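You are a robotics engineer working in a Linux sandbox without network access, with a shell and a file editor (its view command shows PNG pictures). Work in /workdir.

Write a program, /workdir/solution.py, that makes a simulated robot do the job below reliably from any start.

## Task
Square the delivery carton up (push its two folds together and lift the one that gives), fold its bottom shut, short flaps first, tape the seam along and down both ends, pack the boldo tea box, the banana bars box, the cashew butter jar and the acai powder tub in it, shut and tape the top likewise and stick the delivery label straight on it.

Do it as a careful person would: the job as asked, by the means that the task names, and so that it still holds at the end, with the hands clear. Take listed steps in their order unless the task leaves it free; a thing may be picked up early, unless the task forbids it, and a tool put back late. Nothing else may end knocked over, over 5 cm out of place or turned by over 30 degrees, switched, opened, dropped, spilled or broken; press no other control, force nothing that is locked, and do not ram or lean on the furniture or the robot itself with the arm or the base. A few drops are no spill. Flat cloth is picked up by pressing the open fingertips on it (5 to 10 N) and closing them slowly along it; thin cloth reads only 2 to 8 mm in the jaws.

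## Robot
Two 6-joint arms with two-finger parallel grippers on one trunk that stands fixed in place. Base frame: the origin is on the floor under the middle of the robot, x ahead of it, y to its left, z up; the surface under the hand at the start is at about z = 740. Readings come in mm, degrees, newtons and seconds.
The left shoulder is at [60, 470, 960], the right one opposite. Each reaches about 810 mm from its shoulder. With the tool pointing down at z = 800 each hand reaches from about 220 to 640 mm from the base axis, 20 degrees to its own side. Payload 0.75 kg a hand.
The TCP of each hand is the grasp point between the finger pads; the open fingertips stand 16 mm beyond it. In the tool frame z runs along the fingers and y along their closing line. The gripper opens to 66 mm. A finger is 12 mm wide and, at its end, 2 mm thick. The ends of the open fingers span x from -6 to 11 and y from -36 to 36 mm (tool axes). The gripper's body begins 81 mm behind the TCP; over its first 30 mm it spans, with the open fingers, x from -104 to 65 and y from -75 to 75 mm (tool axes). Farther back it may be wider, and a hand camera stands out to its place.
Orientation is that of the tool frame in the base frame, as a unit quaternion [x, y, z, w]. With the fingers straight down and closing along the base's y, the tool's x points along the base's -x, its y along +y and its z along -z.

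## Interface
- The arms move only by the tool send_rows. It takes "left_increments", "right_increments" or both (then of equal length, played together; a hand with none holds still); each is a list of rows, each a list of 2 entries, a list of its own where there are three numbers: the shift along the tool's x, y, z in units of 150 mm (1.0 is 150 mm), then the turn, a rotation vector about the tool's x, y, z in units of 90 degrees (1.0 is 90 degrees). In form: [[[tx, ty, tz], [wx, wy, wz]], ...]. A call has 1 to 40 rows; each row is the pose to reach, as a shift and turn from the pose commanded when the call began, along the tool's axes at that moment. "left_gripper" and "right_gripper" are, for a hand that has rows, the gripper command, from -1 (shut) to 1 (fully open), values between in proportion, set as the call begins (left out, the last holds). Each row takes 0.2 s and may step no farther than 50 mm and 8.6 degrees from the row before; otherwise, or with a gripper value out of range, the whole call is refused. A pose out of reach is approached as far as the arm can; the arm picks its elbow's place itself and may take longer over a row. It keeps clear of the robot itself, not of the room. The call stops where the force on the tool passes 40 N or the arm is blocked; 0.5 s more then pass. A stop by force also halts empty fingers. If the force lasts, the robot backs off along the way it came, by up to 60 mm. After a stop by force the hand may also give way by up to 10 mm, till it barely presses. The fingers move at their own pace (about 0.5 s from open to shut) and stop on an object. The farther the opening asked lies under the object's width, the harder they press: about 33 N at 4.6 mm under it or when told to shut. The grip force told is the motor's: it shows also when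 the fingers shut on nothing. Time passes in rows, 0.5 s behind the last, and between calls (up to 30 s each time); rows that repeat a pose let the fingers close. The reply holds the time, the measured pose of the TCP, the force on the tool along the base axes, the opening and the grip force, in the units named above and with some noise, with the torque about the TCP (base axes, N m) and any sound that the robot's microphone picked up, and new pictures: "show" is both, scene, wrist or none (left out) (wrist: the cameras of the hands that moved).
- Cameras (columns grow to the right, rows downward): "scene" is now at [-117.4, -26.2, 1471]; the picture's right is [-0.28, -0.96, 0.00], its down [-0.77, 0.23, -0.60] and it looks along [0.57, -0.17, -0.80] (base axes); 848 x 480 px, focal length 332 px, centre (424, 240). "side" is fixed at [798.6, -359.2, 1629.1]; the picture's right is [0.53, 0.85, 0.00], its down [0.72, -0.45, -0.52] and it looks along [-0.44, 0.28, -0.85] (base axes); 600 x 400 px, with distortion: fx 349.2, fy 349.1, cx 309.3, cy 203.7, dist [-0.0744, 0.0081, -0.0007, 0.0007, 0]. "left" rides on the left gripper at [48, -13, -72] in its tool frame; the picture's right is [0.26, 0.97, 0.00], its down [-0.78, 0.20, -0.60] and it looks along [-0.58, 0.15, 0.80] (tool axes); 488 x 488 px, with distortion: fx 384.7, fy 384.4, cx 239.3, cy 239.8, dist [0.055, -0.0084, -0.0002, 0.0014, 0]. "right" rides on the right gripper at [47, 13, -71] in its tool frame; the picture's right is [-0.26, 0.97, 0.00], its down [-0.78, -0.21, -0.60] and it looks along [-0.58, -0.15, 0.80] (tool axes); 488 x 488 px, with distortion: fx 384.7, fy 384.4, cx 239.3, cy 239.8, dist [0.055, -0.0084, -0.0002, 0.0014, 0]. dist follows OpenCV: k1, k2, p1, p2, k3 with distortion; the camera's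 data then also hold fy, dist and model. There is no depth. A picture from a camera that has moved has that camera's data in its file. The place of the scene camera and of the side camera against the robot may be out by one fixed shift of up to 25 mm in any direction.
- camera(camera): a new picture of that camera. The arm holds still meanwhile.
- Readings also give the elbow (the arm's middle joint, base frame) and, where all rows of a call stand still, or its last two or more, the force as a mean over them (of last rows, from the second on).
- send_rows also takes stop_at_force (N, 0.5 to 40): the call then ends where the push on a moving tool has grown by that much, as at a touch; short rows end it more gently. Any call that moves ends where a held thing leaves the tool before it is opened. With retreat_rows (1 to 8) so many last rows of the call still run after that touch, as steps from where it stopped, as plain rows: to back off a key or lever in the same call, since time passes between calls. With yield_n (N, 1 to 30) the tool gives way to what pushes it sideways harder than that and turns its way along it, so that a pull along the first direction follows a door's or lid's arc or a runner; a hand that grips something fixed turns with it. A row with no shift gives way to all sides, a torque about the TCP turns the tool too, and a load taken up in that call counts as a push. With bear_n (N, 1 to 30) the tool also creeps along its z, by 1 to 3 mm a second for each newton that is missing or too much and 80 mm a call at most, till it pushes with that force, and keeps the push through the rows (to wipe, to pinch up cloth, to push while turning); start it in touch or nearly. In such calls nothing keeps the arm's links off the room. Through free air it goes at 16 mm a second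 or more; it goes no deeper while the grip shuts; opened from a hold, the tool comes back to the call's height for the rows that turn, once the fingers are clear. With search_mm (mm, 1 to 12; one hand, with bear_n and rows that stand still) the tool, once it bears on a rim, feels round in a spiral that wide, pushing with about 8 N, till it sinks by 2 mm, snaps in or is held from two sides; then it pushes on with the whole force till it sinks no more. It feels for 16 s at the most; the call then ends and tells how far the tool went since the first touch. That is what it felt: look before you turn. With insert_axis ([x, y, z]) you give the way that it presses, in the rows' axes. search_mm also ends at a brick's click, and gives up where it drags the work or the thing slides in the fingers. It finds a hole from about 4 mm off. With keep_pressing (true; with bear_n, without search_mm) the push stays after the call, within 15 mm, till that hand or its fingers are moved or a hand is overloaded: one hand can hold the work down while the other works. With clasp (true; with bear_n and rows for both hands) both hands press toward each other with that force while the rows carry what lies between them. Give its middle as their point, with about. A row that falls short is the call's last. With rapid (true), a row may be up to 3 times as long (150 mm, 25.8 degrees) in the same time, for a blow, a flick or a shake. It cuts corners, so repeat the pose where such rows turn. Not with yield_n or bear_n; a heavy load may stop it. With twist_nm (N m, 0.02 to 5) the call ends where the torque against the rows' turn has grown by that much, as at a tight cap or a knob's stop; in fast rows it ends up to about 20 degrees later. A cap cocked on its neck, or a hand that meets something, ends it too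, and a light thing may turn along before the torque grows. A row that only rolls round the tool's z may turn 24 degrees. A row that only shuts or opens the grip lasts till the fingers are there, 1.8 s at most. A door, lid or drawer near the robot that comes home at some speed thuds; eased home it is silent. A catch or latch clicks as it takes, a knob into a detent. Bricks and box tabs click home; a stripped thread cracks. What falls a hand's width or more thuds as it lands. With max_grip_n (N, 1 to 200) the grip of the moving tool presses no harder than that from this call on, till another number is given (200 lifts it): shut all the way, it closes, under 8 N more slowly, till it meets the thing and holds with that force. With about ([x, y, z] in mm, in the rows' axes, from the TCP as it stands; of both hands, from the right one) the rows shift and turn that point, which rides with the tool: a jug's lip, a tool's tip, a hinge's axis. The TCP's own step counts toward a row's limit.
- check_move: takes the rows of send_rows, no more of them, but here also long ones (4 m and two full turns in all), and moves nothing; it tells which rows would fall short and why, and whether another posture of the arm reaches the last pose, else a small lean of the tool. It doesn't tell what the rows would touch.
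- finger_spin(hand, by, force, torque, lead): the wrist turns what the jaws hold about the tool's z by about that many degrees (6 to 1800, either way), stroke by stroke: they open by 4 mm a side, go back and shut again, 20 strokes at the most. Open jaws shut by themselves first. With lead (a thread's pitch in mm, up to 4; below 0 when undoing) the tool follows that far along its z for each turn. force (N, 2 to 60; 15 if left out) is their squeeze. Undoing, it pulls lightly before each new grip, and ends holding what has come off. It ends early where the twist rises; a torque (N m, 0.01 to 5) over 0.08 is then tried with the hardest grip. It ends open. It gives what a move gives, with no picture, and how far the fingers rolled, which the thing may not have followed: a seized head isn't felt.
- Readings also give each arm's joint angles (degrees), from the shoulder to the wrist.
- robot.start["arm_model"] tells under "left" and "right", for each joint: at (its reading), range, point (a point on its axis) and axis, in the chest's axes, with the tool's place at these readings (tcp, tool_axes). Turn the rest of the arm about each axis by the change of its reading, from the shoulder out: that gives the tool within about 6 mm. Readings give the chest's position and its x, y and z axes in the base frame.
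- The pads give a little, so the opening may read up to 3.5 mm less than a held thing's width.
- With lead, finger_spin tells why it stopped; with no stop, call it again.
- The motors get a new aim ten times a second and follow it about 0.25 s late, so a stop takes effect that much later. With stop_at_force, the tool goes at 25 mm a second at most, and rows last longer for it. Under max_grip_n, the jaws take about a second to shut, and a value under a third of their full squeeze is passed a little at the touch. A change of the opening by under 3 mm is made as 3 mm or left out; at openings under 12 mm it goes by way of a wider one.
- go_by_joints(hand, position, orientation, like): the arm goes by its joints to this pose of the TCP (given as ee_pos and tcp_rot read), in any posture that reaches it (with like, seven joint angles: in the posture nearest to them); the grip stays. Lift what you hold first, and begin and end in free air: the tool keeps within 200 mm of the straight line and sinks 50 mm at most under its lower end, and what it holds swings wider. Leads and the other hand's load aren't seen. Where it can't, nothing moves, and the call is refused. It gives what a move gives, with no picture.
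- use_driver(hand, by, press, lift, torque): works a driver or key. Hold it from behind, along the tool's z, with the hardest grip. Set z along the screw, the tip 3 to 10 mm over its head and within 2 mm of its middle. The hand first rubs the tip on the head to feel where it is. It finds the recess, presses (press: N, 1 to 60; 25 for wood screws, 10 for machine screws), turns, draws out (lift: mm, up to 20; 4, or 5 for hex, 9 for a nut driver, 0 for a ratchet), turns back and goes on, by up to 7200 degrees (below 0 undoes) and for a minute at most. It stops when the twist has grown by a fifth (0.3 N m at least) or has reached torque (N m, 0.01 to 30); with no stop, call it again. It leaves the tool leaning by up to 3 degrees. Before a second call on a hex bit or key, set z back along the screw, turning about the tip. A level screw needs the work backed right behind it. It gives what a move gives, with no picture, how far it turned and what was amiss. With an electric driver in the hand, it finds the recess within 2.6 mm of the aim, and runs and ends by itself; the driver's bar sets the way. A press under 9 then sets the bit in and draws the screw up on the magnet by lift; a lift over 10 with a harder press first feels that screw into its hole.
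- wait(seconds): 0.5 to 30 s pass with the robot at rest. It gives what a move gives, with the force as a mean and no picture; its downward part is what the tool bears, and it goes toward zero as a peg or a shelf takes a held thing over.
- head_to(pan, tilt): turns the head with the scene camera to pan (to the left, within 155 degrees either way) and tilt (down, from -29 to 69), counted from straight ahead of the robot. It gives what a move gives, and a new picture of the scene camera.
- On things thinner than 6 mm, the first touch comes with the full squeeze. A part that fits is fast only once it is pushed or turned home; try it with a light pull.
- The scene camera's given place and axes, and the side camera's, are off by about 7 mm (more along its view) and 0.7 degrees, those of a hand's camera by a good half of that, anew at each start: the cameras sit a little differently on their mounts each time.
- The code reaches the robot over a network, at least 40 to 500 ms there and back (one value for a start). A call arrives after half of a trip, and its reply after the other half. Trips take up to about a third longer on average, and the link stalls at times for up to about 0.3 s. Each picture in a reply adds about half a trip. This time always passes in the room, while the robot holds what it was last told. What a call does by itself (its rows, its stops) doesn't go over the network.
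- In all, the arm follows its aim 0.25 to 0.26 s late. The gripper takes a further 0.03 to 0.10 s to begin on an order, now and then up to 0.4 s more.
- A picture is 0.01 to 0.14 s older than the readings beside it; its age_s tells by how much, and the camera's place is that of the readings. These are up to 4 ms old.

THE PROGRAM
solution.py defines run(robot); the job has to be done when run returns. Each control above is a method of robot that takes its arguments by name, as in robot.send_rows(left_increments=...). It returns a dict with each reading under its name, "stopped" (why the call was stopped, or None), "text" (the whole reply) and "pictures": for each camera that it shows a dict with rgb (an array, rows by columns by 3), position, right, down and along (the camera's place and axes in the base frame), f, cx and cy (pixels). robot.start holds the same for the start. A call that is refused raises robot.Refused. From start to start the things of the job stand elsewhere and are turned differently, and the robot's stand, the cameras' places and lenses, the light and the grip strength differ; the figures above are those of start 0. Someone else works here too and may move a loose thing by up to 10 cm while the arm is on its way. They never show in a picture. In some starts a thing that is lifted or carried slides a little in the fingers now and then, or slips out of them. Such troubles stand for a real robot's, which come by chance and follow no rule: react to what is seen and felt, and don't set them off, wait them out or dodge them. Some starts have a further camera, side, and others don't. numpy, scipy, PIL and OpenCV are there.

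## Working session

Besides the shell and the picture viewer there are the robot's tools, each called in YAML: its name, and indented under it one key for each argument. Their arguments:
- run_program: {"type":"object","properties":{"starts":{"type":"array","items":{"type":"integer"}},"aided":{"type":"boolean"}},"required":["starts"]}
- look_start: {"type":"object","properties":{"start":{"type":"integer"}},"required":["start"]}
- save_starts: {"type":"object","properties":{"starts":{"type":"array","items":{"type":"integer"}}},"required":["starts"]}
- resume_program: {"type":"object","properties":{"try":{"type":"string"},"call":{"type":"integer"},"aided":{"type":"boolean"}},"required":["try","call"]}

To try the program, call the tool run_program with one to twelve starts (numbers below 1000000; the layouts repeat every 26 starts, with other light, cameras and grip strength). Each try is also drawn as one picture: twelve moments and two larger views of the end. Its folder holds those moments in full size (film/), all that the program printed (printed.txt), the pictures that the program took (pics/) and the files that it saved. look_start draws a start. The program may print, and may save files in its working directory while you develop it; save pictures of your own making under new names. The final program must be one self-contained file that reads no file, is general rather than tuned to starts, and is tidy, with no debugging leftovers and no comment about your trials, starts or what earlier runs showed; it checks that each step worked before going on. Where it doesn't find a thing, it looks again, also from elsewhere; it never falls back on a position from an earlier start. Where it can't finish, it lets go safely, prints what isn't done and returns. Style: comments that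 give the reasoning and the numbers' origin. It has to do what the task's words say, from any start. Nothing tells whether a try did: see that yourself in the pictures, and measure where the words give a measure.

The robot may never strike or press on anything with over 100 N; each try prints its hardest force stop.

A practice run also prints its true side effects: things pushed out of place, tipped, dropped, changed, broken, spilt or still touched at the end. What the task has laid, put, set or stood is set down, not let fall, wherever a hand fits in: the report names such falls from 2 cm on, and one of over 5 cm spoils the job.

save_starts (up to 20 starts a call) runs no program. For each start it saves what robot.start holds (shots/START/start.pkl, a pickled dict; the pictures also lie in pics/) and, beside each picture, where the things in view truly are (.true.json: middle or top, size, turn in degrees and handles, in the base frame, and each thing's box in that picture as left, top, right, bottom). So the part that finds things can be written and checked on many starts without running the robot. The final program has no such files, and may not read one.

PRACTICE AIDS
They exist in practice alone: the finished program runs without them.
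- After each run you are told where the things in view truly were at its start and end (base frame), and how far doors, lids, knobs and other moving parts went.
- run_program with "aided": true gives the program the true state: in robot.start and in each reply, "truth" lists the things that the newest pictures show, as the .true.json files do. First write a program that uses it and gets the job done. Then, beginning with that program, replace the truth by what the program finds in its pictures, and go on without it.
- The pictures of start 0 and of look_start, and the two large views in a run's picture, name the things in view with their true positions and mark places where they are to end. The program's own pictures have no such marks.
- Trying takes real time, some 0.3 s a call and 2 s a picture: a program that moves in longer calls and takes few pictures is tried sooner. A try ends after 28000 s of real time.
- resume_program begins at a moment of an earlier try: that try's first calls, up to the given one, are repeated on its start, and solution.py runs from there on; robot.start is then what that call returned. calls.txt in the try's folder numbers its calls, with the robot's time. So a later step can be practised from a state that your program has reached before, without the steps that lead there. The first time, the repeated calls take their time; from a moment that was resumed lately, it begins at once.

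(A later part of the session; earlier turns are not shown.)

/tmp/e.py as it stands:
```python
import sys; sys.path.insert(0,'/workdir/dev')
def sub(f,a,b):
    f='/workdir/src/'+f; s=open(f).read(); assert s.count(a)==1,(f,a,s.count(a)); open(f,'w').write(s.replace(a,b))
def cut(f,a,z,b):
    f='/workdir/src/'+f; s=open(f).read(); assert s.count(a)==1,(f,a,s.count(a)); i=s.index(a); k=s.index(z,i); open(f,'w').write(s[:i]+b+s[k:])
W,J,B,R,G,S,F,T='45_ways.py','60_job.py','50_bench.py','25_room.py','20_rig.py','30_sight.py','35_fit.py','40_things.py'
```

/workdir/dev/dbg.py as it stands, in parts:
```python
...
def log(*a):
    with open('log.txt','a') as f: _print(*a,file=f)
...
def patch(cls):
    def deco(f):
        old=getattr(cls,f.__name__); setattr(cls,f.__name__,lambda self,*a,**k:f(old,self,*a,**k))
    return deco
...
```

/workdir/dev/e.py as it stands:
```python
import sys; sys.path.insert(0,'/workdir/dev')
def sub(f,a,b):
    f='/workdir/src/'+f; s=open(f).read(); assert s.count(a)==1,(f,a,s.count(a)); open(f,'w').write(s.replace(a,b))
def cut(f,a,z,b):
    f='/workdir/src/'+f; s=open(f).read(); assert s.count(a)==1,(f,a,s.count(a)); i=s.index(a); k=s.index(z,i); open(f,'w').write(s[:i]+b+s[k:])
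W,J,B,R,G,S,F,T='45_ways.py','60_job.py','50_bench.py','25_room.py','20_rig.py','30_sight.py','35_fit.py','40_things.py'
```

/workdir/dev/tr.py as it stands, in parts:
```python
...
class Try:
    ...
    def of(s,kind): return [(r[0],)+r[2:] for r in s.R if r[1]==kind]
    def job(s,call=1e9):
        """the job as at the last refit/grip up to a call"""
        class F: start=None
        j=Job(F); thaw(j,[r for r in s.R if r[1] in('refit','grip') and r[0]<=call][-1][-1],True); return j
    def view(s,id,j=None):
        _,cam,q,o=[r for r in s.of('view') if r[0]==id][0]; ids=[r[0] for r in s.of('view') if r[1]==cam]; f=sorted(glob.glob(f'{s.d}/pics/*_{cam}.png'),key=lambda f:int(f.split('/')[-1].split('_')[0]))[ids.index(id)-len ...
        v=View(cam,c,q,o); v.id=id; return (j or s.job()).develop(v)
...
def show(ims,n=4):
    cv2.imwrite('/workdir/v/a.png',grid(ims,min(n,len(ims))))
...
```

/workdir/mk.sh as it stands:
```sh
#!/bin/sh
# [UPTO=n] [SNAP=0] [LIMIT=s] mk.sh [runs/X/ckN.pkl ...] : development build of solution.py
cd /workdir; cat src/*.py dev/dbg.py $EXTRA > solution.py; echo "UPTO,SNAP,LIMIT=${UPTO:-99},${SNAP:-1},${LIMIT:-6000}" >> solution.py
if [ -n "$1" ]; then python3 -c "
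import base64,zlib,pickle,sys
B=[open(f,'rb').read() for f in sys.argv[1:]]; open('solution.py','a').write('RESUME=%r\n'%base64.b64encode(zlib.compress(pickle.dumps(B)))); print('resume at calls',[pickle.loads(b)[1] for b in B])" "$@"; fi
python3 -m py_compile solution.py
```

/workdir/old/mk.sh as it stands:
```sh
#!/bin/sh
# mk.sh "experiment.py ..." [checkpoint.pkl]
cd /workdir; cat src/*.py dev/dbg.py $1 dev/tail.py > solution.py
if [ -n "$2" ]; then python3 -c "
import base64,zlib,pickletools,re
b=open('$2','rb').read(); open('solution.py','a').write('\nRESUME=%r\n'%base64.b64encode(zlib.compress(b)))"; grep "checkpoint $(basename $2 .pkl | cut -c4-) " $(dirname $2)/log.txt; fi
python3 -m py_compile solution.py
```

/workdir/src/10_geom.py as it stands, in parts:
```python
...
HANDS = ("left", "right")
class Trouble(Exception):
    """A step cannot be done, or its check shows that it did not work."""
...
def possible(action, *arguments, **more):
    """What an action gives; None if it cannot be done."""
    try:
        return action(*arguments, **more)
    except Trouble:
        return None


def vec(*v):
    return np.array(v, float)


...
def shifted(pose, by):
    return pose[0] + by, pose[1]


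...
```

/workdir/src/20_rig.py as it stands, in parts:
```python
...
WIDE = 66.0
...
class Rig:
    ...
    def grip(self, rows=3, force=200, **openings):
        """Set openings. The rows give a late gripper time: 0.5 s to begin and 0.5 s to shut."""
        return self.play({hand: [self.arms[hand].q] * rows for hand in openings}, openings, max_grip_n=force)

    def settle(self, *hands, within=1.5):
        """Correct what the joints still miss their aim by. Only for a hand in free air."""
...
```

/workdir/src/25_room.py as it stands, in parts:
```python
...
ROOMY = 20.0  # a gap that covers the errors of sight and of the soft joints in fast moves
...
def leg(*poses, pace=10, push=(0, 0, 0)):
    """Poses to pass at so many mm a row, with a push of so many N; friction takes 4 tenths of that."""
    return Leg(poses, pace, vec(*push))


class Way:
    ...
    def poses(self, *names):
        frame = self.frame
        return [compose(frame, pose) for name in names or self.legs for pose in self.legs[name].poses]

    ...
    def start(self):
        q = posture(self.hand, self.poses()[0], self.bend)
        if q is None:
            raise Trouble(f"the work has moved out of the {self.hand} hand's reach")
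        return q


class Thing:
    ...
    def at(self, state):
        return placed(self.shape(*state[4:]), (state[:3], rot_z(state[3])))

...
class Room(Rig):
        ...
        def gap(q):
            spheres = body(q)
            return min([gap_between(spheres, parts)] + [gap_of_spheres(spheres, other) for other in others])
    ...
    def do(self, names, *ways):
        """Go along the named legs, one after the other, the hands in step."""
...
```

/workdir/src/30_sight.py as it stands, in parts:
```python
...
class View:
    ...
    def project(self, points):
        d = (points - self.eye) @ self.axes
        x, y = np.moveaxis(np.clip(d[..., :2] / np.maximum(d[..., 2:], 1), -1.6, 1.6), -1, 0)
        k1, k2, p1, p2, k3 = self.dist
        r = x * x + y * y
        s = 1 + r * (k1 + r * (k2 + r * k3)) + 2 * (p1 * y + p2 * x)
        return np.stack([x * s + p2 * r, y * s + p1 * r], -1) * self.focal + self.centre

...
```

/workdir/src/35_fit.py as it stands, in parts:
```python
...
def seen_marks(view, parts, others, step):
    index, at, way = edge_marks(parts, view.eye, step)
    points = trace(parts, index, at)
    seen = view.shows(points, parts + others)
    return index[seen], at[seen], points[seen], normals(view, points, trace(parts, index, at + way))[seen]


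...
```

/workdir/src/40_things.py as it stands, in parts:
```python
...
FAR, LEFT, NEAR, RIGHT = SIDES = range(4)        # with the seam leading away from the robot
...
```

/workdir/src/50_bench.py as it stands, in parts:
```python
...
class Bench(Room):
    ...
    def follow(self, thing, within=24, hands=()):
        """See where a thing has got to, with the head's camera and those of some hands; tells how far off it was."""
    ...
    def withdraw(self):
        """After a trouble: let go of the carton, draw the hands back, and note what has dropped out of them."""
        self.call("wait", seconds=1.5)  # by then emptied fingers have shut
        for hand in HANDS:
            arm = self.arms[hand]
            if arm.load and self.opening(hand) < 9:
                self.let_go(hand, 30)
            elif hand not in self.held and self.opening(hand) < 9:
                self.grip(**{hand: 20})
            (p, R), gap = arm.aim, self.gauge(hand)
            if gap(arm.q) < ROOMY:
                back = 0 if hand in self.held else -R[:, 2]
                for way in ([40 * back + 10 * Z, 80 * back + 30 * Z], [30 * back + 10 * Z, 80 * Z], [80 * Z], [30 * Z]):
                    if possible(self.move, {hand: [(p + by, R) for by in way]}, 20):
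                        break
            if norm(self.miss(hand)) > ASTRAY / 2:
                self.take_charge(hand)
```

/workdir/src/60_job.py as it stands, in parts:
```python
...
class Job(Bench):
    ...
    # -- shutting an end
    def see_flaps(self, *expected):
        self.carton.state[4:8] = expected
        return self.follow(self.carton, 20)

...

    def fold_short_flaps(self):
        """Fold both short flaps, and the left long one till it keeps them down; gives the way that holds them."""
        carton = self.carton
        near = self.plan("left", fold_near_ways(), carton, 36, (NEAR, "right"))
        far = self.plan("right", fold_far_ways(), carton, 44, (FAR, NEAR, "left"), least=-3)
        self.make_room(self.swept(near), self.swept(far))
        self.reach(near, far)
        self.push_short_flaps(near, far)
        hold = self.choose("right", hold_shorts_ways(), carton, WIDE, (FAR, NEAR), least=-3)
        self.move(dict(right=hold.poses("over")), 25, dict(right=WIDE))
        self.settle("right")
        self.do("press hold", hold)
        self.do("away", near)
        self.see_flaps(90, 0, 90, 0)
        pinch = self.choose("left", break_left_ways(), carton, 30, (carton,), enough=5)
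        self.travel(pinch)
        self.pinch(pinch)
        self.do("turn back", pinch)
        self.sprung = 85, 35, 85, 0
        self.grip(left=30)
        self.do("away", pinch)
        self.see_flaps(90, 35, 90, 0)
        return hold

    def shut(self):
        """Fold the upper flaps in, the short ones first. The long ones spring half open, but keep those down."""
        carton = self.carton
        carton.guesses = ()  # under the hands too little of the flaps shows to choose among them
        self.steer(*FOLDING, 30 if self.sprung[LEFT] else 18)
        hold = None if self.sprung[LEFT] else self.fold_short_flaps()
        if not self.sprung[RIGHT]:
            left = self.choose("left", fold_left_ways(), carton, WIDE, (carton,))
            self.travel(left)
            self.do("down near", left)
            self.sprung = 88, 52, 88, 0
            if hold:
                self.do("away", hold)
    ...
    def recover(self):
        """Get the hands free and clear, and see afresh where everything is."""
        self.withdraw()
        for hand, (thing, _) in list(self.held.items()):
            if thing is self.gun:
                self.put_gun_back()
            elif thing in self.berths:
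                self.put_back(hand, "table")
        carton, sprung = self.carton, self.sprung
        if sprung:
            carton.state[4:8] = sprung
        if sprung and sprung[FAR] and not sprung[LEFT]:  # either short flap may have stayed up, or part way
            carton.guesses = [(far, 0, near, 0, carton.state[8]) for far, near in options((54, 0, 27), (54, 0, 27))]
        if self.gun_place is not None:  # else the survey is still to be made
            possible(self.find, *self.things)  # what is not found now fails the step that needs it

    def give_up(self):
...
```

```bash
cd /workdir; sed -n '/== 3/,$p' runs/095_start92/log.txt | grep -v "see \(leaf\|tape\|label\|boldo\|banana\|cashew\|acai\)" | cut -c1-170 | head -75
```

```text
== 3 shut the bottom #189 t428 real 814
    chose L ['near', 'tip'] [1] gap 13 [68,25,79,-40,41,147]
    chose R ['near', 'tip'] [0] gap 1 [26,30,59,14,64,143]
    see carton [196, 197, 198] 0.40 [474,-130,917,-29,1,0,-2,0,0] d[1,-1,0,0,-1,0,1,1,0]
  #199 t448 over L m[-4,1,-5] F[-8,6,0] o36 R m[-1,1,-1] F[-7,-9,-2] o44 
  EXC SABOTAGE left
  #202 t451 near L m[-1,0,-1] F[-10,8,-1] o36 R m[-1,-1,1] F[5,7,-2] o44 
  #205 t455 tip L m[1,0,0] F[-12,7,-1] o36 R m[0,-2,5] F[11,11,5] o45 
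  #206 t457 lean L m[1,0,0] F[-11,7,1] o36 R m[0,-3,-2] F[-4,-12,3] o45 
  #207 t459 flat L m[1,0,0] F[-11,7,0] o36 R m[0,-2,-2] F[-4,-12,2] o45 
  #208 t461 away R m[0,-2,2] F[0,1,-6] o44 
    see carton [209] 0.46 [474,-130,917,-29,53,0,95,0,0] d[0,1,0,-1,-1,0,1,0,0]
  EXC <run_path>.Trouble: sabotaged < push_short_flaps:2768 < fold_short_flaps:2259 < shut:2281 < go:2744
  RECOVER
    see carton [213] 0.47 [475,-130,917,-30,53,0,54,0,0] d[0,0,0,0,-1,0,0,0,0]
    see carton [213] 0.47 [475,-130,917,-30,53,0,54,0,0] d[0,0,0,0,0,0,0,0,0]
    chose R [] [4] gap 72 [2,-24,119,48,52,100]
    chose R [] [4] gap 73 [-28,-20,110,39,70,79]
== 3 shut the bottom #219 t500 real 1001
    chose L ['near', 'tip'] [1] gap 13 [68,24,79,-40,41,146]
    chose R ['near', 'tip'] [0] gap 1 [26,30,59,14,64,144]
    see carton [223, 224, 225] 0.36 [476,-130,917,-30,53,1,54,-1,0] d[1,0,0,0,1,1,-1,0,0]
  #226 t508 over L m[-2,0,0] F[-4,3,-4] o36 R m[-3,0,1] F[-2,-1,-3] o44 
  #229 t512 near L m[1,1,-1] F[-10,7,-2] o36 R m[0,1,-1] F[10,15,1] o44 
  #232 t516 tip L m[3,8,-7] F[-12,6,-1] o36 R m[-14,4,-6] F[9,14,1] o44 
  #233 t518 lean L m[1,2,-1] F[-10,5,5] o37 R m[-8,-1,-9] F[-6,-13,-3] o44 
  #234 t520 flat L m[0,0,1] F[-1,-2,12] o37 R m[-5,-2,-8] F[-6,-14,-1] o44 
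  #235 t522 away R m[1,-1,2] F[0,1,-5] o44 
    see carton [236] 0.13 [476,-130,917,-30,54,0,94,0,0] NO
  EXC <run_path>.Trouble: the carton is not where it should be < follow:1767 < see_flaps:2231 < push_short_flaps:2249 < push_short_flaps:2764 < fold_short_flaps:2259 < sh
  RECOVER
  ! 239 send_rows ['stopped in row 6 (left hand): the held thing left the tool; the commanded pose is now the measured one'] stopped in row 6 (left hand): the held thing 
    see carton [242] 0.07 [476,-130,917,-30,54,0,54,0,0] NO
    see carton [242] 0.45 [540,-157,917,-36,1,0,-3,0,0] d[64,-27,0,-7,-53,0,-57,0,0]
== 3 shut the bottom #242 t535 real 1116
    chose R ['pinch', 'slide'] [4] gap 59 [33,28,56,0,96,69]
    see carton [244] 0.46 [540,-157,917,-36,2,1,-3,0,0] d[0,0,0,0,1,0,0,1,0]
  #245 t564 pinch R m[1,1,10] F[-3,-1,0] o36 
  #247 t568 slide R m[2,0,9] F[12,8,1] o3 
  #249 t571 away R m[-2,-2,8] F[1,0,-6] o35 
    see carton [251] 0.46 [476,-138,917,-30,8,0,-6,0,0] d[6,-3,0,0,7,0,-3,0,0]
    chose L ['near', 'tip'] [1] gap 13 [67,26,77,-39,41,145]
    chose R ['near', 'tip'] [0] gap 2 [25,29,61,14,63,143]
    see carton [255, 256, 257] 0.28 [476,-138,917,-30,8,0,-6,0,0] NO
  EXC <run_path>.Trouble: the carton does not show < confirm:1775 < reach:1815 < fold_short_flaps:2258 < shut:2281 < go:2744
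  RECOVER
    see carton [261] 0.39 [478,-139,917,-30,52,0,54,0,0] d[1,-1,0,0,-2,0,0,0,0]
    see carton [261] 0.40 [478,-139,917,-30,52,1,54,-1,0] d[1,0,0,0,0,0,0,0,0]
== 3 shut the bottom #261 t592 real 1235
    chose L ['near', 'tip'] [1] gap 13 [67,26,77,-38,41,145]
    chose R ['near', 'tip'] [0] gap 1 [25,29,60,14,64,143]
    see carton [265, 266, 267] 0.27 [478,-139,917,-30,52,1,54,-1,0] NO
  #268 t626 over L m[0,0,-1] F[1,-2,4] o36 R m[0,0,1] F[11,13,3] o44 
  #269 t628 near L m[0,2,-2] F[-12,8,-2] o36 R m[1,0,2] F[11,14,2] o44 
  #272 t632 tip L m[3,7,-6] F[-13,8,-1] o36 R m[-12,4,-3] F[8,14,0] o44 
  #273 t634 lean L m[0,1,-4] F[-12,6,3] o36 R m[-7,0,-7] F[-7,-12,-2] o44 
  #274 t636 flat L m[0,-1,1] F[1,-1,11] o37 R m[-3,-1,-4] F[-6,-12,-2] o44 
  #275 t638 away R m[1,0,8] F[6,9,-1] o44 
    see carton [276] 0.31 [487,-153,917,-27,54,-3,92,1,0] d[8,-15,0,2,0,-3,-2,1,0]
  EXC <run_path>.Trouble: the carton has slid away under the push < push_short_flaps:2250 < push_short_flaps:2764 < fold_short_flaps:2259 < shut:2281 < go:2744
  RECOVER
  ! 279 send_rows ['stopped in row 6 (left hand): the held thing left the tool; the commanded pose is now the measured one'] stopped in row 6 (left hand): the held thing 
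    see carton [282] 0.17 [487,-153,917,-27,54,0,54,0,0] NO
    see carton [282] 0.46 [536,-164,917,-33,-1,0,-4,-1,0] d[49,-11,0,-6,-55,0,-58,-1,0]
== 3 shut the bottom #282 t651 real 1355
    chose R ['pinch', 'slide'] [1] gap 59 [29,29,54,0,97,62]
    see carton [284] 0.46 [536,-164,917,-33,-1,0,-4,-1,0] d[0,0,0,0,0,0,0,1,0]
  #285 t679 pinch R m[1,1,14] F[2,1,4] o36 
  #287 t683 slide R m[3,-1,9] F[13,9,2] o3 
  #289 t686 away R m[0,-2,9] F[2,1,-5] o35 
    see carton [291] 0.42 [476,-137,917,-30,4,1,-4,-2,0] d[6,-2,0,0,6,1,-1,-1,0]
    chose L ['near', 'tip'] [1] gap 13 [68,26,77,-39,41,145]
    chose R ['near', 'tip'] [0] gap 1 [25,29,60,14,64,143]
    see carton [295, 296, 297] 0.26 [476,-137,917,-30,4,1,-4,-2,0] NO
  EXC <run_path>.Trouble: the carton does not show < confirm:1775 < reach:1815 < fold_short_flaps:2258 < shut:2281 < go:2744
```

```bash
cd /workdir && for s in 90 93 104; do echo "--- $s"; sed -n '/== 3/,$p' runs/095_start$s/log.txt | grep  "EXC\|==\|WATCH\|END\|see carton" | cut -c1-130 | head -24; done
```

```text
--- 90
== 3 shut the bottom #183 t394 real 750
    see carton [190, 191, 192] 0.41 [432,-129,917,-24,1,1,-1,-2,0] d[0,-1,0,1,0,0,-1,1,0]
  EXC SABOTAGE left
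    see carton [202] 0.49 [430,-131,917,-25,52,0,98,-1,0] d[-3,-1,0,-1,-2,0,4,-1,0]
  EXC <run_path>.Trouble: sabotaged < push_short_flaps:2768 < fold_short_flaps:2259 < shut:2281 < go:2744
    see carton [206] 0.48 [429,-132,917,-26,54,1,54,0,0] d[0,-1,0,0,0,1,0,0,0]
    see carton [206] 0.48 [429,-131,917,-26,53,1,54,0,0] d[0,0,0,0,0,0,0,0,0]
== 3 shut the bottom #212 t464 real 926
    see carton [216, 217, 218] 0.35 [431,-132,917,-26,54,1,55,-1,0] d[2,0,0,0,1,0,0,-1,0]
    see carton [228] 0.09 [431,-132,917,-26,54,0,94,0,0] NO
  EXC <run_path>.Trouble: the carton is not where it should be < follow:1767 < see_flaps:2231 < push_short_flaps:2249 < push_short
    see carton [233] -0.01 [431,-132,917,-26,54,0,54,0,0] NO
    see carton [233] -0.01 [431,-132,917,-26,54,0,54,0,0] NO
    see carton [235] 0.00 [431,-132,917,-26,54,0,54,0,0] NO
    see carton [238] 0.01 [431,-132,917,-26,54,0,54,0,0] NO
    see carton [241] -0.01 [431,-132,917,-26,54,0,54,0,0] NO
    see carton [244] 0.00 [431,-132,917,-26,54,0,54,0,0] NO
== 3 shut the bottom #245 t586 real 1285
    see carton [252, 253, 254] -0.01 [431,-132,917,-26,54,0,54,0,0] NO
  EXC <run_path>.Trouble: the carton does not show < confirm:1775 < reach:1815 < fold_short_flaps:2258 < shut:2281 < go:2744
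    see carton [257] -0.01 [431,-132,917,-26,54,0,54,0,0] NO
    see carton [257] -0.01 [431,-132,917,-26,54,0,54,0,0] NO
    see carton [259] 0.00 [431,-132,917,-26,54,0,54,0,0] NO
    see carton [262] 0.00 [431,-132,917,-26,54,0,54,0,0] NO
--- 93
== 3 shut the bottom #201 t418 real 815
    see carton [208, 209, 210] 0.40 [434,-130,917,-25,0,1,-2,-2,0] d[2,2,0,1,-1,1,-1,0,0]
  EXC SABOTAGE left
    see carton [221] 0.50 [431,-130,917,-25,52,1,95,-1,0] d[-2,0,0,0,-2,1,1,-1,0]
  EXC <run_path>.Trouble: sabotaged < push_short_flaps:2768 < fold_short_flaps:2259 < shut:2281 < go:2744
    see carton [225] 0.48 [431,-130,917,-25,52,1,54,-1,0] d[0,0,0,0,-2,1,0,-1,0]
    see carton [225] 0.48 [432,-130,917,-25,52,1,54,-1,0] d[0,0,0,0,0,0,0,0,0]
== 3 shut the bottom #231 t487 real 988
    see carton [235, 236, 237] 0.34 [434,-131,917,-25,54,1,54,-1,0] d[2,-1,0,0,1,0,0,0,0]
    see carton [248] 0.13 [434,-131,917,-25,54,0,94,0,0] NO
  EXC <run_path>.Trouble: the carton is not where it should be < follow:1767 < see_flaps:2231 < push_short_flaps:2249 < push_short
    see carton [255] 0.01 [434,-131,917,-25,54,0,54,0,0] NO
    see carton [255] 0.01 [434,-131,917,-25,54,0,54,0,0] NO
    see carton [257] -0.00 [434,-131,917,-25,54,0,54,0,0] NO
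    see carton [260] 0.00 [434,-131,917,-25,54,0,54,0,0] NO
    see carton [263] -0.02 [434,-131,917,-25,54,0,54,0,0] NO
    see carton [266] -0.00 [434,-131,917,-25,54,0,54,0,0] NO
== 3 shut the bottom #267 t612 real 1345
    see carton [274, 275, 276] 0.00 [434,-131,917,-25,54,0,54,0,0] NO
  EXC <run_path>.Trouble: the carton does not show < confirm:1775 < reach:1815 < fold_short_flaps:2258 < shut:2281 < go:2744
    see carton [279] 0.01 [434,-131,917,-25,54,0,54,0,0] NO
    see carton [279] 0.01 [434,-131,917,-25,54,0,54,0,0] NO
    see carton [281] 0.00 [434,-131,917,-25,54,0,54,0,0] NO
    see carton [284] 0.00 [434,-131,917,-25,54,0,54,0,0] NO
--- 104
== 3 shut the bottom #182 t380 real 729
    see carton [188, 189, 190] 0.42 [429,-127,914,-24,1,1,-1,-2,0] d[0,0,0,0,1,0,0,1,0]
  EXC SABOTAGE right
    see carton [198] 0.35 [410,-145,914,-21,54,2,94,0,0] d[-19,-18,0,3,0,2,0,0,0]
  EXC <run_path>.Trouble: the carton has slid away under the push < push_short_flaps:2250 < push_short_flaps:2768 < fold_short_fla
    see carton [202] 0.18 [410,-145,914,-21,54,0,54,0,0] NO
    see carton [202] 0.43 [462,-156,914,-23,0,0,-1,0,0] d[52,-10,0,-3,-54,0,-55,0,0]
== 3 shut the bottom #202 t417 real 826
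    see carton [204] 0.43 [461,-155,914,-24,-1,1,-1,-1,0] d[-1,0,0,-1,0,0,0,-1,0]
    see carton [211] 0.38 [429,-137,914,-27,-2,1,-4,-1,0] d[-1,-2,0,0,-1,1,-3,-1,0]
    see carton [215, 216, 217] 0.21 [429,-137,914,-27,-2,1,-4,-1,0] NO
  EXC <run_path>.Trouble: the carton does not show < confirm:1775 < reach:1815 < fold_short_flaps:2258 < shut:2281 < go:2744
    see carton [221] 0.32 [430,-137,914,-27,53,1,54,-2,0] d[0,0,0,0,-1,1,0,-2,0]
    see carton [221] 0.37 [420,-135,914,-27,29,0,-1,-1,0] d[-9,2,0,0,-24,-1,-56,1,0]
== 3 shut the bottom #221 t472 real 943
    see carton [225, 226, 227] 0.26 [420,-135,914,-27,29,0,-1,-1,0] NO
    see carton [241] 0.14 [420,-135,914,-27,54,0,94,0,0] NO
  EXC <run_path>.Trouble: the carton is not where it should be < follow:1767 < see_flaps:2231 < push_short_flaps:2249 < push_short
    see carton [246] -0.01 [420,-135,914,-27,54,0,54,0,0] NO
    see carton [246] -0.01 [420,-135,914,-27,54,0,54,0,0] NO
    see carton [248] 0.00 [420,-135,914,-27,54,0,54,0,0] NO
    see carton [251] 0.00 [420,-135,914,-27,54,0,54,0,0] NO
    see carton [254] -0.00 [420,-135,914,-27,54,0,54,0,0] NO
    see carton [257] -0.00 [420,-135,914,-27,54,0,54,0,0] NO
```

```bash
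cd /workdir/dev && cat > x7.py <<'E'
from tr import *
ims=[]
for a in sys.argv[1:]:
    s,cs=a.split(':'); t=Try(int(s))
    for c in map(int,cs.split(',')):
        j=t.job(c); v=t.view(c,j); st=[r for r in t.of('fitted') if r[0]<=c and r[1]=='carton'][-1][2]
        P=np.array([st[:3]+vec(x,y,z) for x in(-150,150) for y in(-130,130) for z in(-170,110)])
        uv=v.project(P); cc=(uv.min(0)+uv.max(0))/2; size=380; k=size/np.ptp(uv,axis=0).max(); M=np.array([[k,0,size/2-k*cc[0]],[0,k,size/2-k*cc[1]]])
        im=cv2.warpAffine(np.ascontiguousarray(v.rgb[:,:,::-1]),M,(size,size),flags=cv2.INTER_CUBIC)
        if not os.environ.get('BARE'):
            for p in v.project(seen_marks(v,j.carton.at(st),[],6)[2]): cv2.circle(im,tuple(np.int32((M@[*p,1])*16)),14,(255,0,255),-1,cv2.LINE_AA,4)
        cv2.putText(im,a[:len(s)+1]+str(c),(3,14),0,.5,(0,0,255),1); ims.append(im)
show(ims,4)
E
python3 x7.py 92:196,209,213,236,242 90:228 104:198,202
```

```text
(no output)
```

View /workdir/v/a.png

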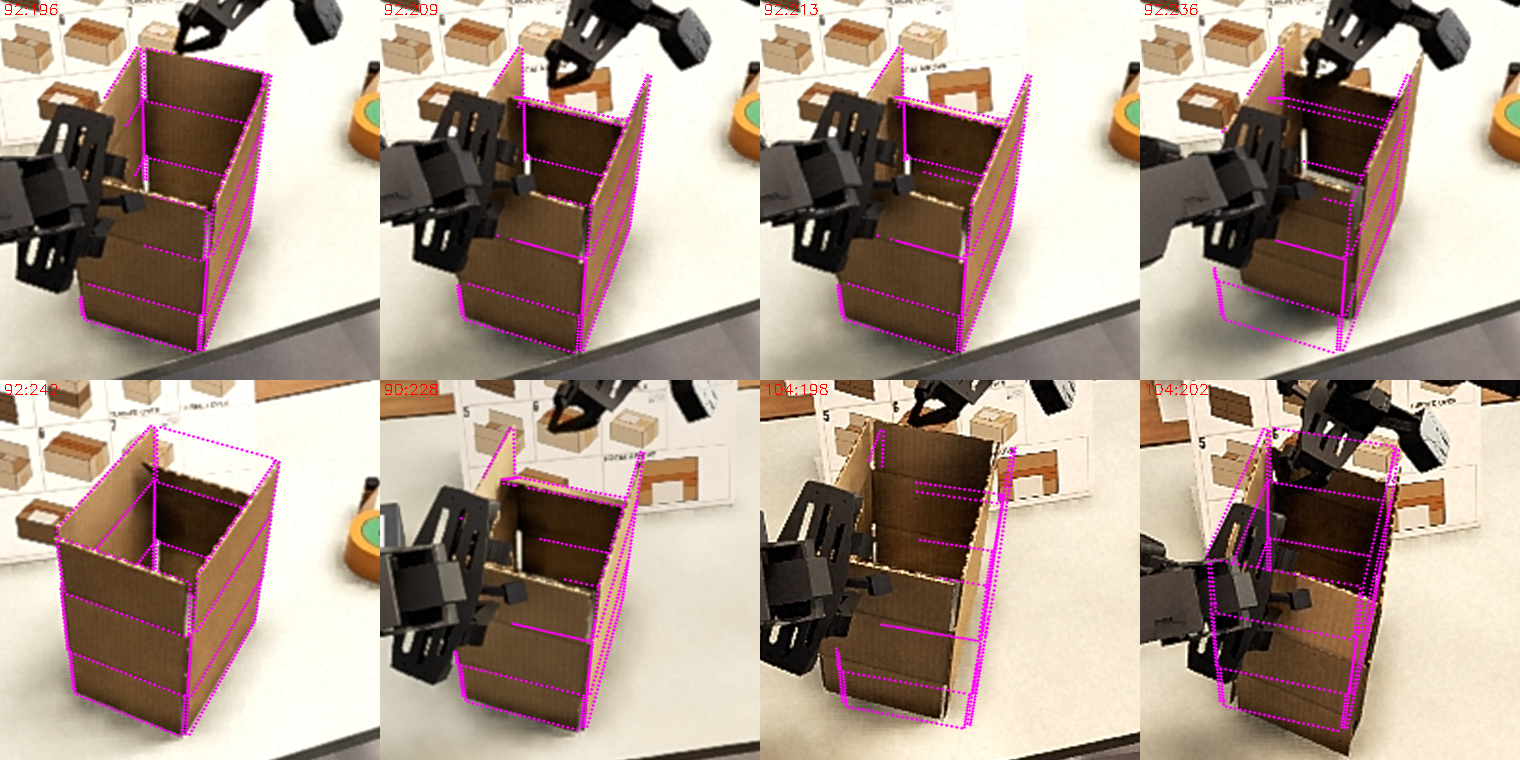

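```bash
cd /workdir && python3 - <<'E'
import sys; sys.path.insert(0,'/workdir/dev')
from e import *
cut(J,"    def see_flaps(self","    def fold_short_flaps",'''    def see_flaps(self, *expected, within=20):
        self.carton.state[4:8] = expected
        return self.follow(self.carton, within)

    def check_push(self, *expected):
        """A short flap that does not give shoves the carton toward the other, and may wedge between the fingers."""
        p, R = self.carton.pose
        lost = possible(self.see_flaps, *expected, within=44) is None
        slid = (self.carton.state[:3] - p) @ R[:, 0]
        if lost or abs(slid) > 10:
            self.sprung = (0, 0, 30, 0) if slid < 0 else (30, 0, 0, 0)
            self.grip(left=WIDE, right=WIDE)
            raise Trouble("a short flap has not given way")

    def push_short_flaps(self, near, far):
        """Fold both short flaps at once, so that the pushes balance.

        One that has given way alone has gone soft and no longer does that. It then
        goes first, and is held down so hard that the carton cannot slide.
        """
        self.do("near", near, far)
        self.settle(*HANDS)
        if self.sprung[FAR] != self.sprung[NEAR]:
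            soft = far if self.sprung[FAR] else near
            self.do("tip lean flat", soft)
            soft.legs |= {name: leg(push=soft.legs[name].push * (1, 1, 0) - 12 * Z) for name in ("tip", "lean")}
        self.do("tip", near, far)
        if not any(self.sprung):
            self.check_push(30, 0, 30, 0)
        self.do("lean flat", near, far)
        self.do("away", far)
        self.check_push(54, 0, 94, 0)
        self.sprung = 54, 0, 54, 0

''')
cut(J,"        carton, sprung = self.carton, self.sprung","            possible(self.find, *self.things)","""        if self.gun_place is not None:  # else the survey is still to be made
            self.carton.state[4:4 + len(self.sprung)] = self.sprung
""")
sub(J,"""        carton.guesses = ()  # under the hands too little of the flaps shows to choose among them
""","")
sub(B,"            if gap(arm.q) < ROOMY:","            if gap(arm.q) < ROOMY or arm.push.any():")
E
grep -n -A12 "^def possible" src/*.py; grep -n -A12 "    def grip" src/*.py
cat > dev/sab.py <<'E'
# practice: on the first go one hand pushes too near the crease
class Dev4:
  @patch(Job)
  def push_short_flaps(old,job,near,far):
    if len(job.troubles)>2: raise Done
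    k=int(abs(job.robot.start['left_ee_pos'][0]*10))%3
    if not job.troubles and job.loose_goods:
        w=near if k else far; log('  EXC SABOTAGE',w.hand); t=w.legs['tip']
        w.legs['tip']=leg(*[shifted(p,-13*Z) for p in t.poses],pace=t.pace,push=t.push); w.legs['near']=leg(shifted(w.legs['near'].poses[0],-13*Z))
    old(job,near,far)
E
./mk.sh && REC=1 timeout 250 ./dry.py 5 2>&1 | tail -8; UPTO=4 SNAP=0 LIMIT=1700 EXTRA=dev/sab.py ./mk.sh
```

```text
src/10_geom.py:34:def possible(action, *arguments, **more):
src/10_geom.py-35-    """What an action gives; None if it cannot be done."""
src/10_geom.py-36-    try:
src/10_geom.py-37-        return action(*arguments, **more)
src/10_geom.py-38-    except Trouble:
src/10_geom.py-39-        return None
src/10_geom.py-40-
src/10_geom.py-41-
src/10_geom.py-42-def vec(*v):
src/10_geom.py-43-    return np.array(v, float)
src/10_geom.py-44-
src/10_geom.py-45-
src/10_geom.py-46-def norm(v):
src/20_rig.py:188:    def grip(self, rows=3, force=200, **openings):
src/20_rig.py-189-        """Set openings. The rows give a late gripper time: 0.5 s to begin and 0.5 s to shut."""
src/20_rig.py-190-        return self.play({hand: [self.arms[hand].q] * rows for hand in openings}, openings, max_grip_n=force)
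src/20_rig.py-191-
src/20_rig.py-192-    def settle(self, *hands, within=1.5):
src/20_rig.py-193-        """Correct what the joints still miss their aim by. Only for a hand in free air."""
src/20_rig.py-194-        for _ in range(2):
src/20_rig.py-195-            off = [hand for hand in hands if norm(self.miss(hand)) > within]
src/20_rig.py-196-            if not off:
src/20_rig.py-197-                return
src/20_rig.py-198-            if max(norm(self.miss(hand)) for hand in off) > ASTRAY:
src/20_rig.py-199-                raise Trouble("an arm is not where it was sent")
src/20_rig.py-200-            for hand in off:
5: == 12 stick the label on #359 t835 real 30 shifts 6 exc 0 | END #388 t894 real 31
```

```bash
cd /workdir && for n in $(seq 0 25); do echo -n "$n:$(grep -m1 '== 3' /tmp/dry/$n/log.txt | sed 's/.* t\([0-9]*\) .*/\1/') "; done; sed -n 100,190p src/20_rig.py
```

```text
0:141 1:172 2:115 3:140 4:154 5:143 6:163 7:194 8:145 9:149 10:146 11:131 12:136 13:171 14:137 15:156 16:118 17:170 18:127 19:99 20:131 21:143 22:188 23:197 24:139 25:141         arm = self.arms[hand]
        if arm.q is None:
            arm.q = self.joints(hand)
        before = arm.q, arm.way, arm.trim
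        arm.trim, arm.push = np.zeros(6), np.zeros(3)
        command = arm.command(q)
        p, R = forward(hand, command)
        try:
            reply = self.call("go_by_joints", hand=hand, position=p.tolist(),
                              orientation=Rotation.from_matrix(R).as_quat().tolist(),
                              like=np.insert(command, 2, 0).tolist())
        except self.robot.Refused as why:
            arm.q, arm.way, arm.trim = before
            raise Trouble(f"the {hand} arm refuses a joint move: {why}")
        arm.sent = p, R
        if reply["stopped"]:
            self.lose_track(reply["stopped"])

    def lose_track(self, why):
        """After a stop the robot takes the measured poses as the commanded ones."""
        for hand, arm in self.arms.items():
            arm.q, arm.sent, arm.trim = self.joints(hand), self.read_pose(hand), np.zeros(6)
        raise Trouble(f"a move was stopped: {why}")

    def play(self, tracks, grip=None, push=None, **options):
        """Send tracks of joint angles, a row each. By hand: grip, openings in mm; push, forces in N."""
        for hand in tracks:
            self.arms[hand].push = (push or {}).get(hand, np.zeros(3))
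        rows = [[forward(hand, self.arms[hand].command(q)) for hand, q in zip(tracks, step)]
                for step in zip(*tracks.values())]
        for _ in range(len(rows) // 20 + 8):
            rows = split_rows([self.arms[hand].sent for hand in tracks], rows)
            arguments = dict(options)
            for hand, poses in zip(tracks, zip(*rows[:40])):
                p0, R0 = self.arms[hand].sent
                arguments[hand + "_increments"] = [
                    [(R0.T @ (p - p0) / 150).tolist(), (turn_of(R0.T @ R) / 90).tolist()] for p, R in poses]
                if grip and hand in grip:
                    arguments[hand + "_gripper"] = float(2 * grip[hand] / WIDE - 1)
            try:
                reply, done = self.call("send_rows", **arguments), 40
            except self.robot.Refused as why:
                for hand in tracks:
                    self.arms[hand].q = self.joints(hand)
                raise Trouble(f"a move was refused: {why}")
            for hand, pose in zip(tracks, rows[:40][-1]):
                self.arms[hand].sent = self.read_pose(hand) if reply["stopped"] else pose
            # A board that touches both open fingers counts as held, and the call ends when it leaves one.
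            loss = re.search(r"row (\d+) \((\w+) hand\): the held thing left", reply["stopped"] or "")
            if loss and not self.arms[loss[2]].load:
                done = max(0, int(loss[1]) - 2)
            elif reply["stopped"] or "out of reach" in reply["text"]:
                self.lose_track(reply["stopped"] or "a row fell short")
            rows = rows[done:]
            if not rows:
                return reply
        self.lose_track("something keeps catching in the fingers")

    def tracks(self, ways, pace=ROW_MM, start=None):
        """Joint angles along straight lines through each hand's poses, the hands in step."""
        q = {hand: (start or {}).get(hand, self.arms[hand].q) for hand in ways}
        tracks = {hand: [] for hand in ways}
        for leg in range(len(next(iter(ways.values())))):
            ends = {hand: (forward(hand, q[hand]), ways[hand][leg]) for hand in ways}
            rows = max(max(norm(b[0] - a[0]) / pace, norm(turn_of(a[1].T @ b[1])) / ROW_DEG)
                       for a, b in ends.values())
            step = 1 / max(1, np.ceil(rows - 1e-6))
            done = 0.0
            while done < 1 - 1e-6:
                # Near a straight wrist the forearm spins fast, so the row is cut down.
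                for share in (1, 0.5, 0.25, 0.12):
                    t = min(1.0, done + step * share)
                    new = {hand: posture(hand, between(*ends[hand], t), q[hand][4]) for hand in ways}
                    if all(new[hand] is not None and np.abs(new[hand] - q[hand]).max() < ROW_JOINT
                           for hand in ways):
                        break
                else:
                    raise Trouble("out of reach: " + ", ".join(
                        f"{hand} {ends[hand][1][0].round()} from {q[hand].round()}" for hand in ways))
                q, done = new, t
                for hand in ways:
                    tracks[hand].append(q[hand])
        return tracks

    def move(self, ways, pace=ROW_MM, grip=None, push=None):
        """Move each hand through its list of poses; pace is in mm a row."""
        return self.play(self.tracks(ways, pace), grip, push)

    def grip(self, rows=3, force=200, **openings):
        """Set openings. The rows give a late gripper time: 0.5 s to begin and 0.5 s to shut."""
        return self.play({hand: [self.arms[hand].q] * rows for hand in openings}, openings, max_grip_n=force)
```

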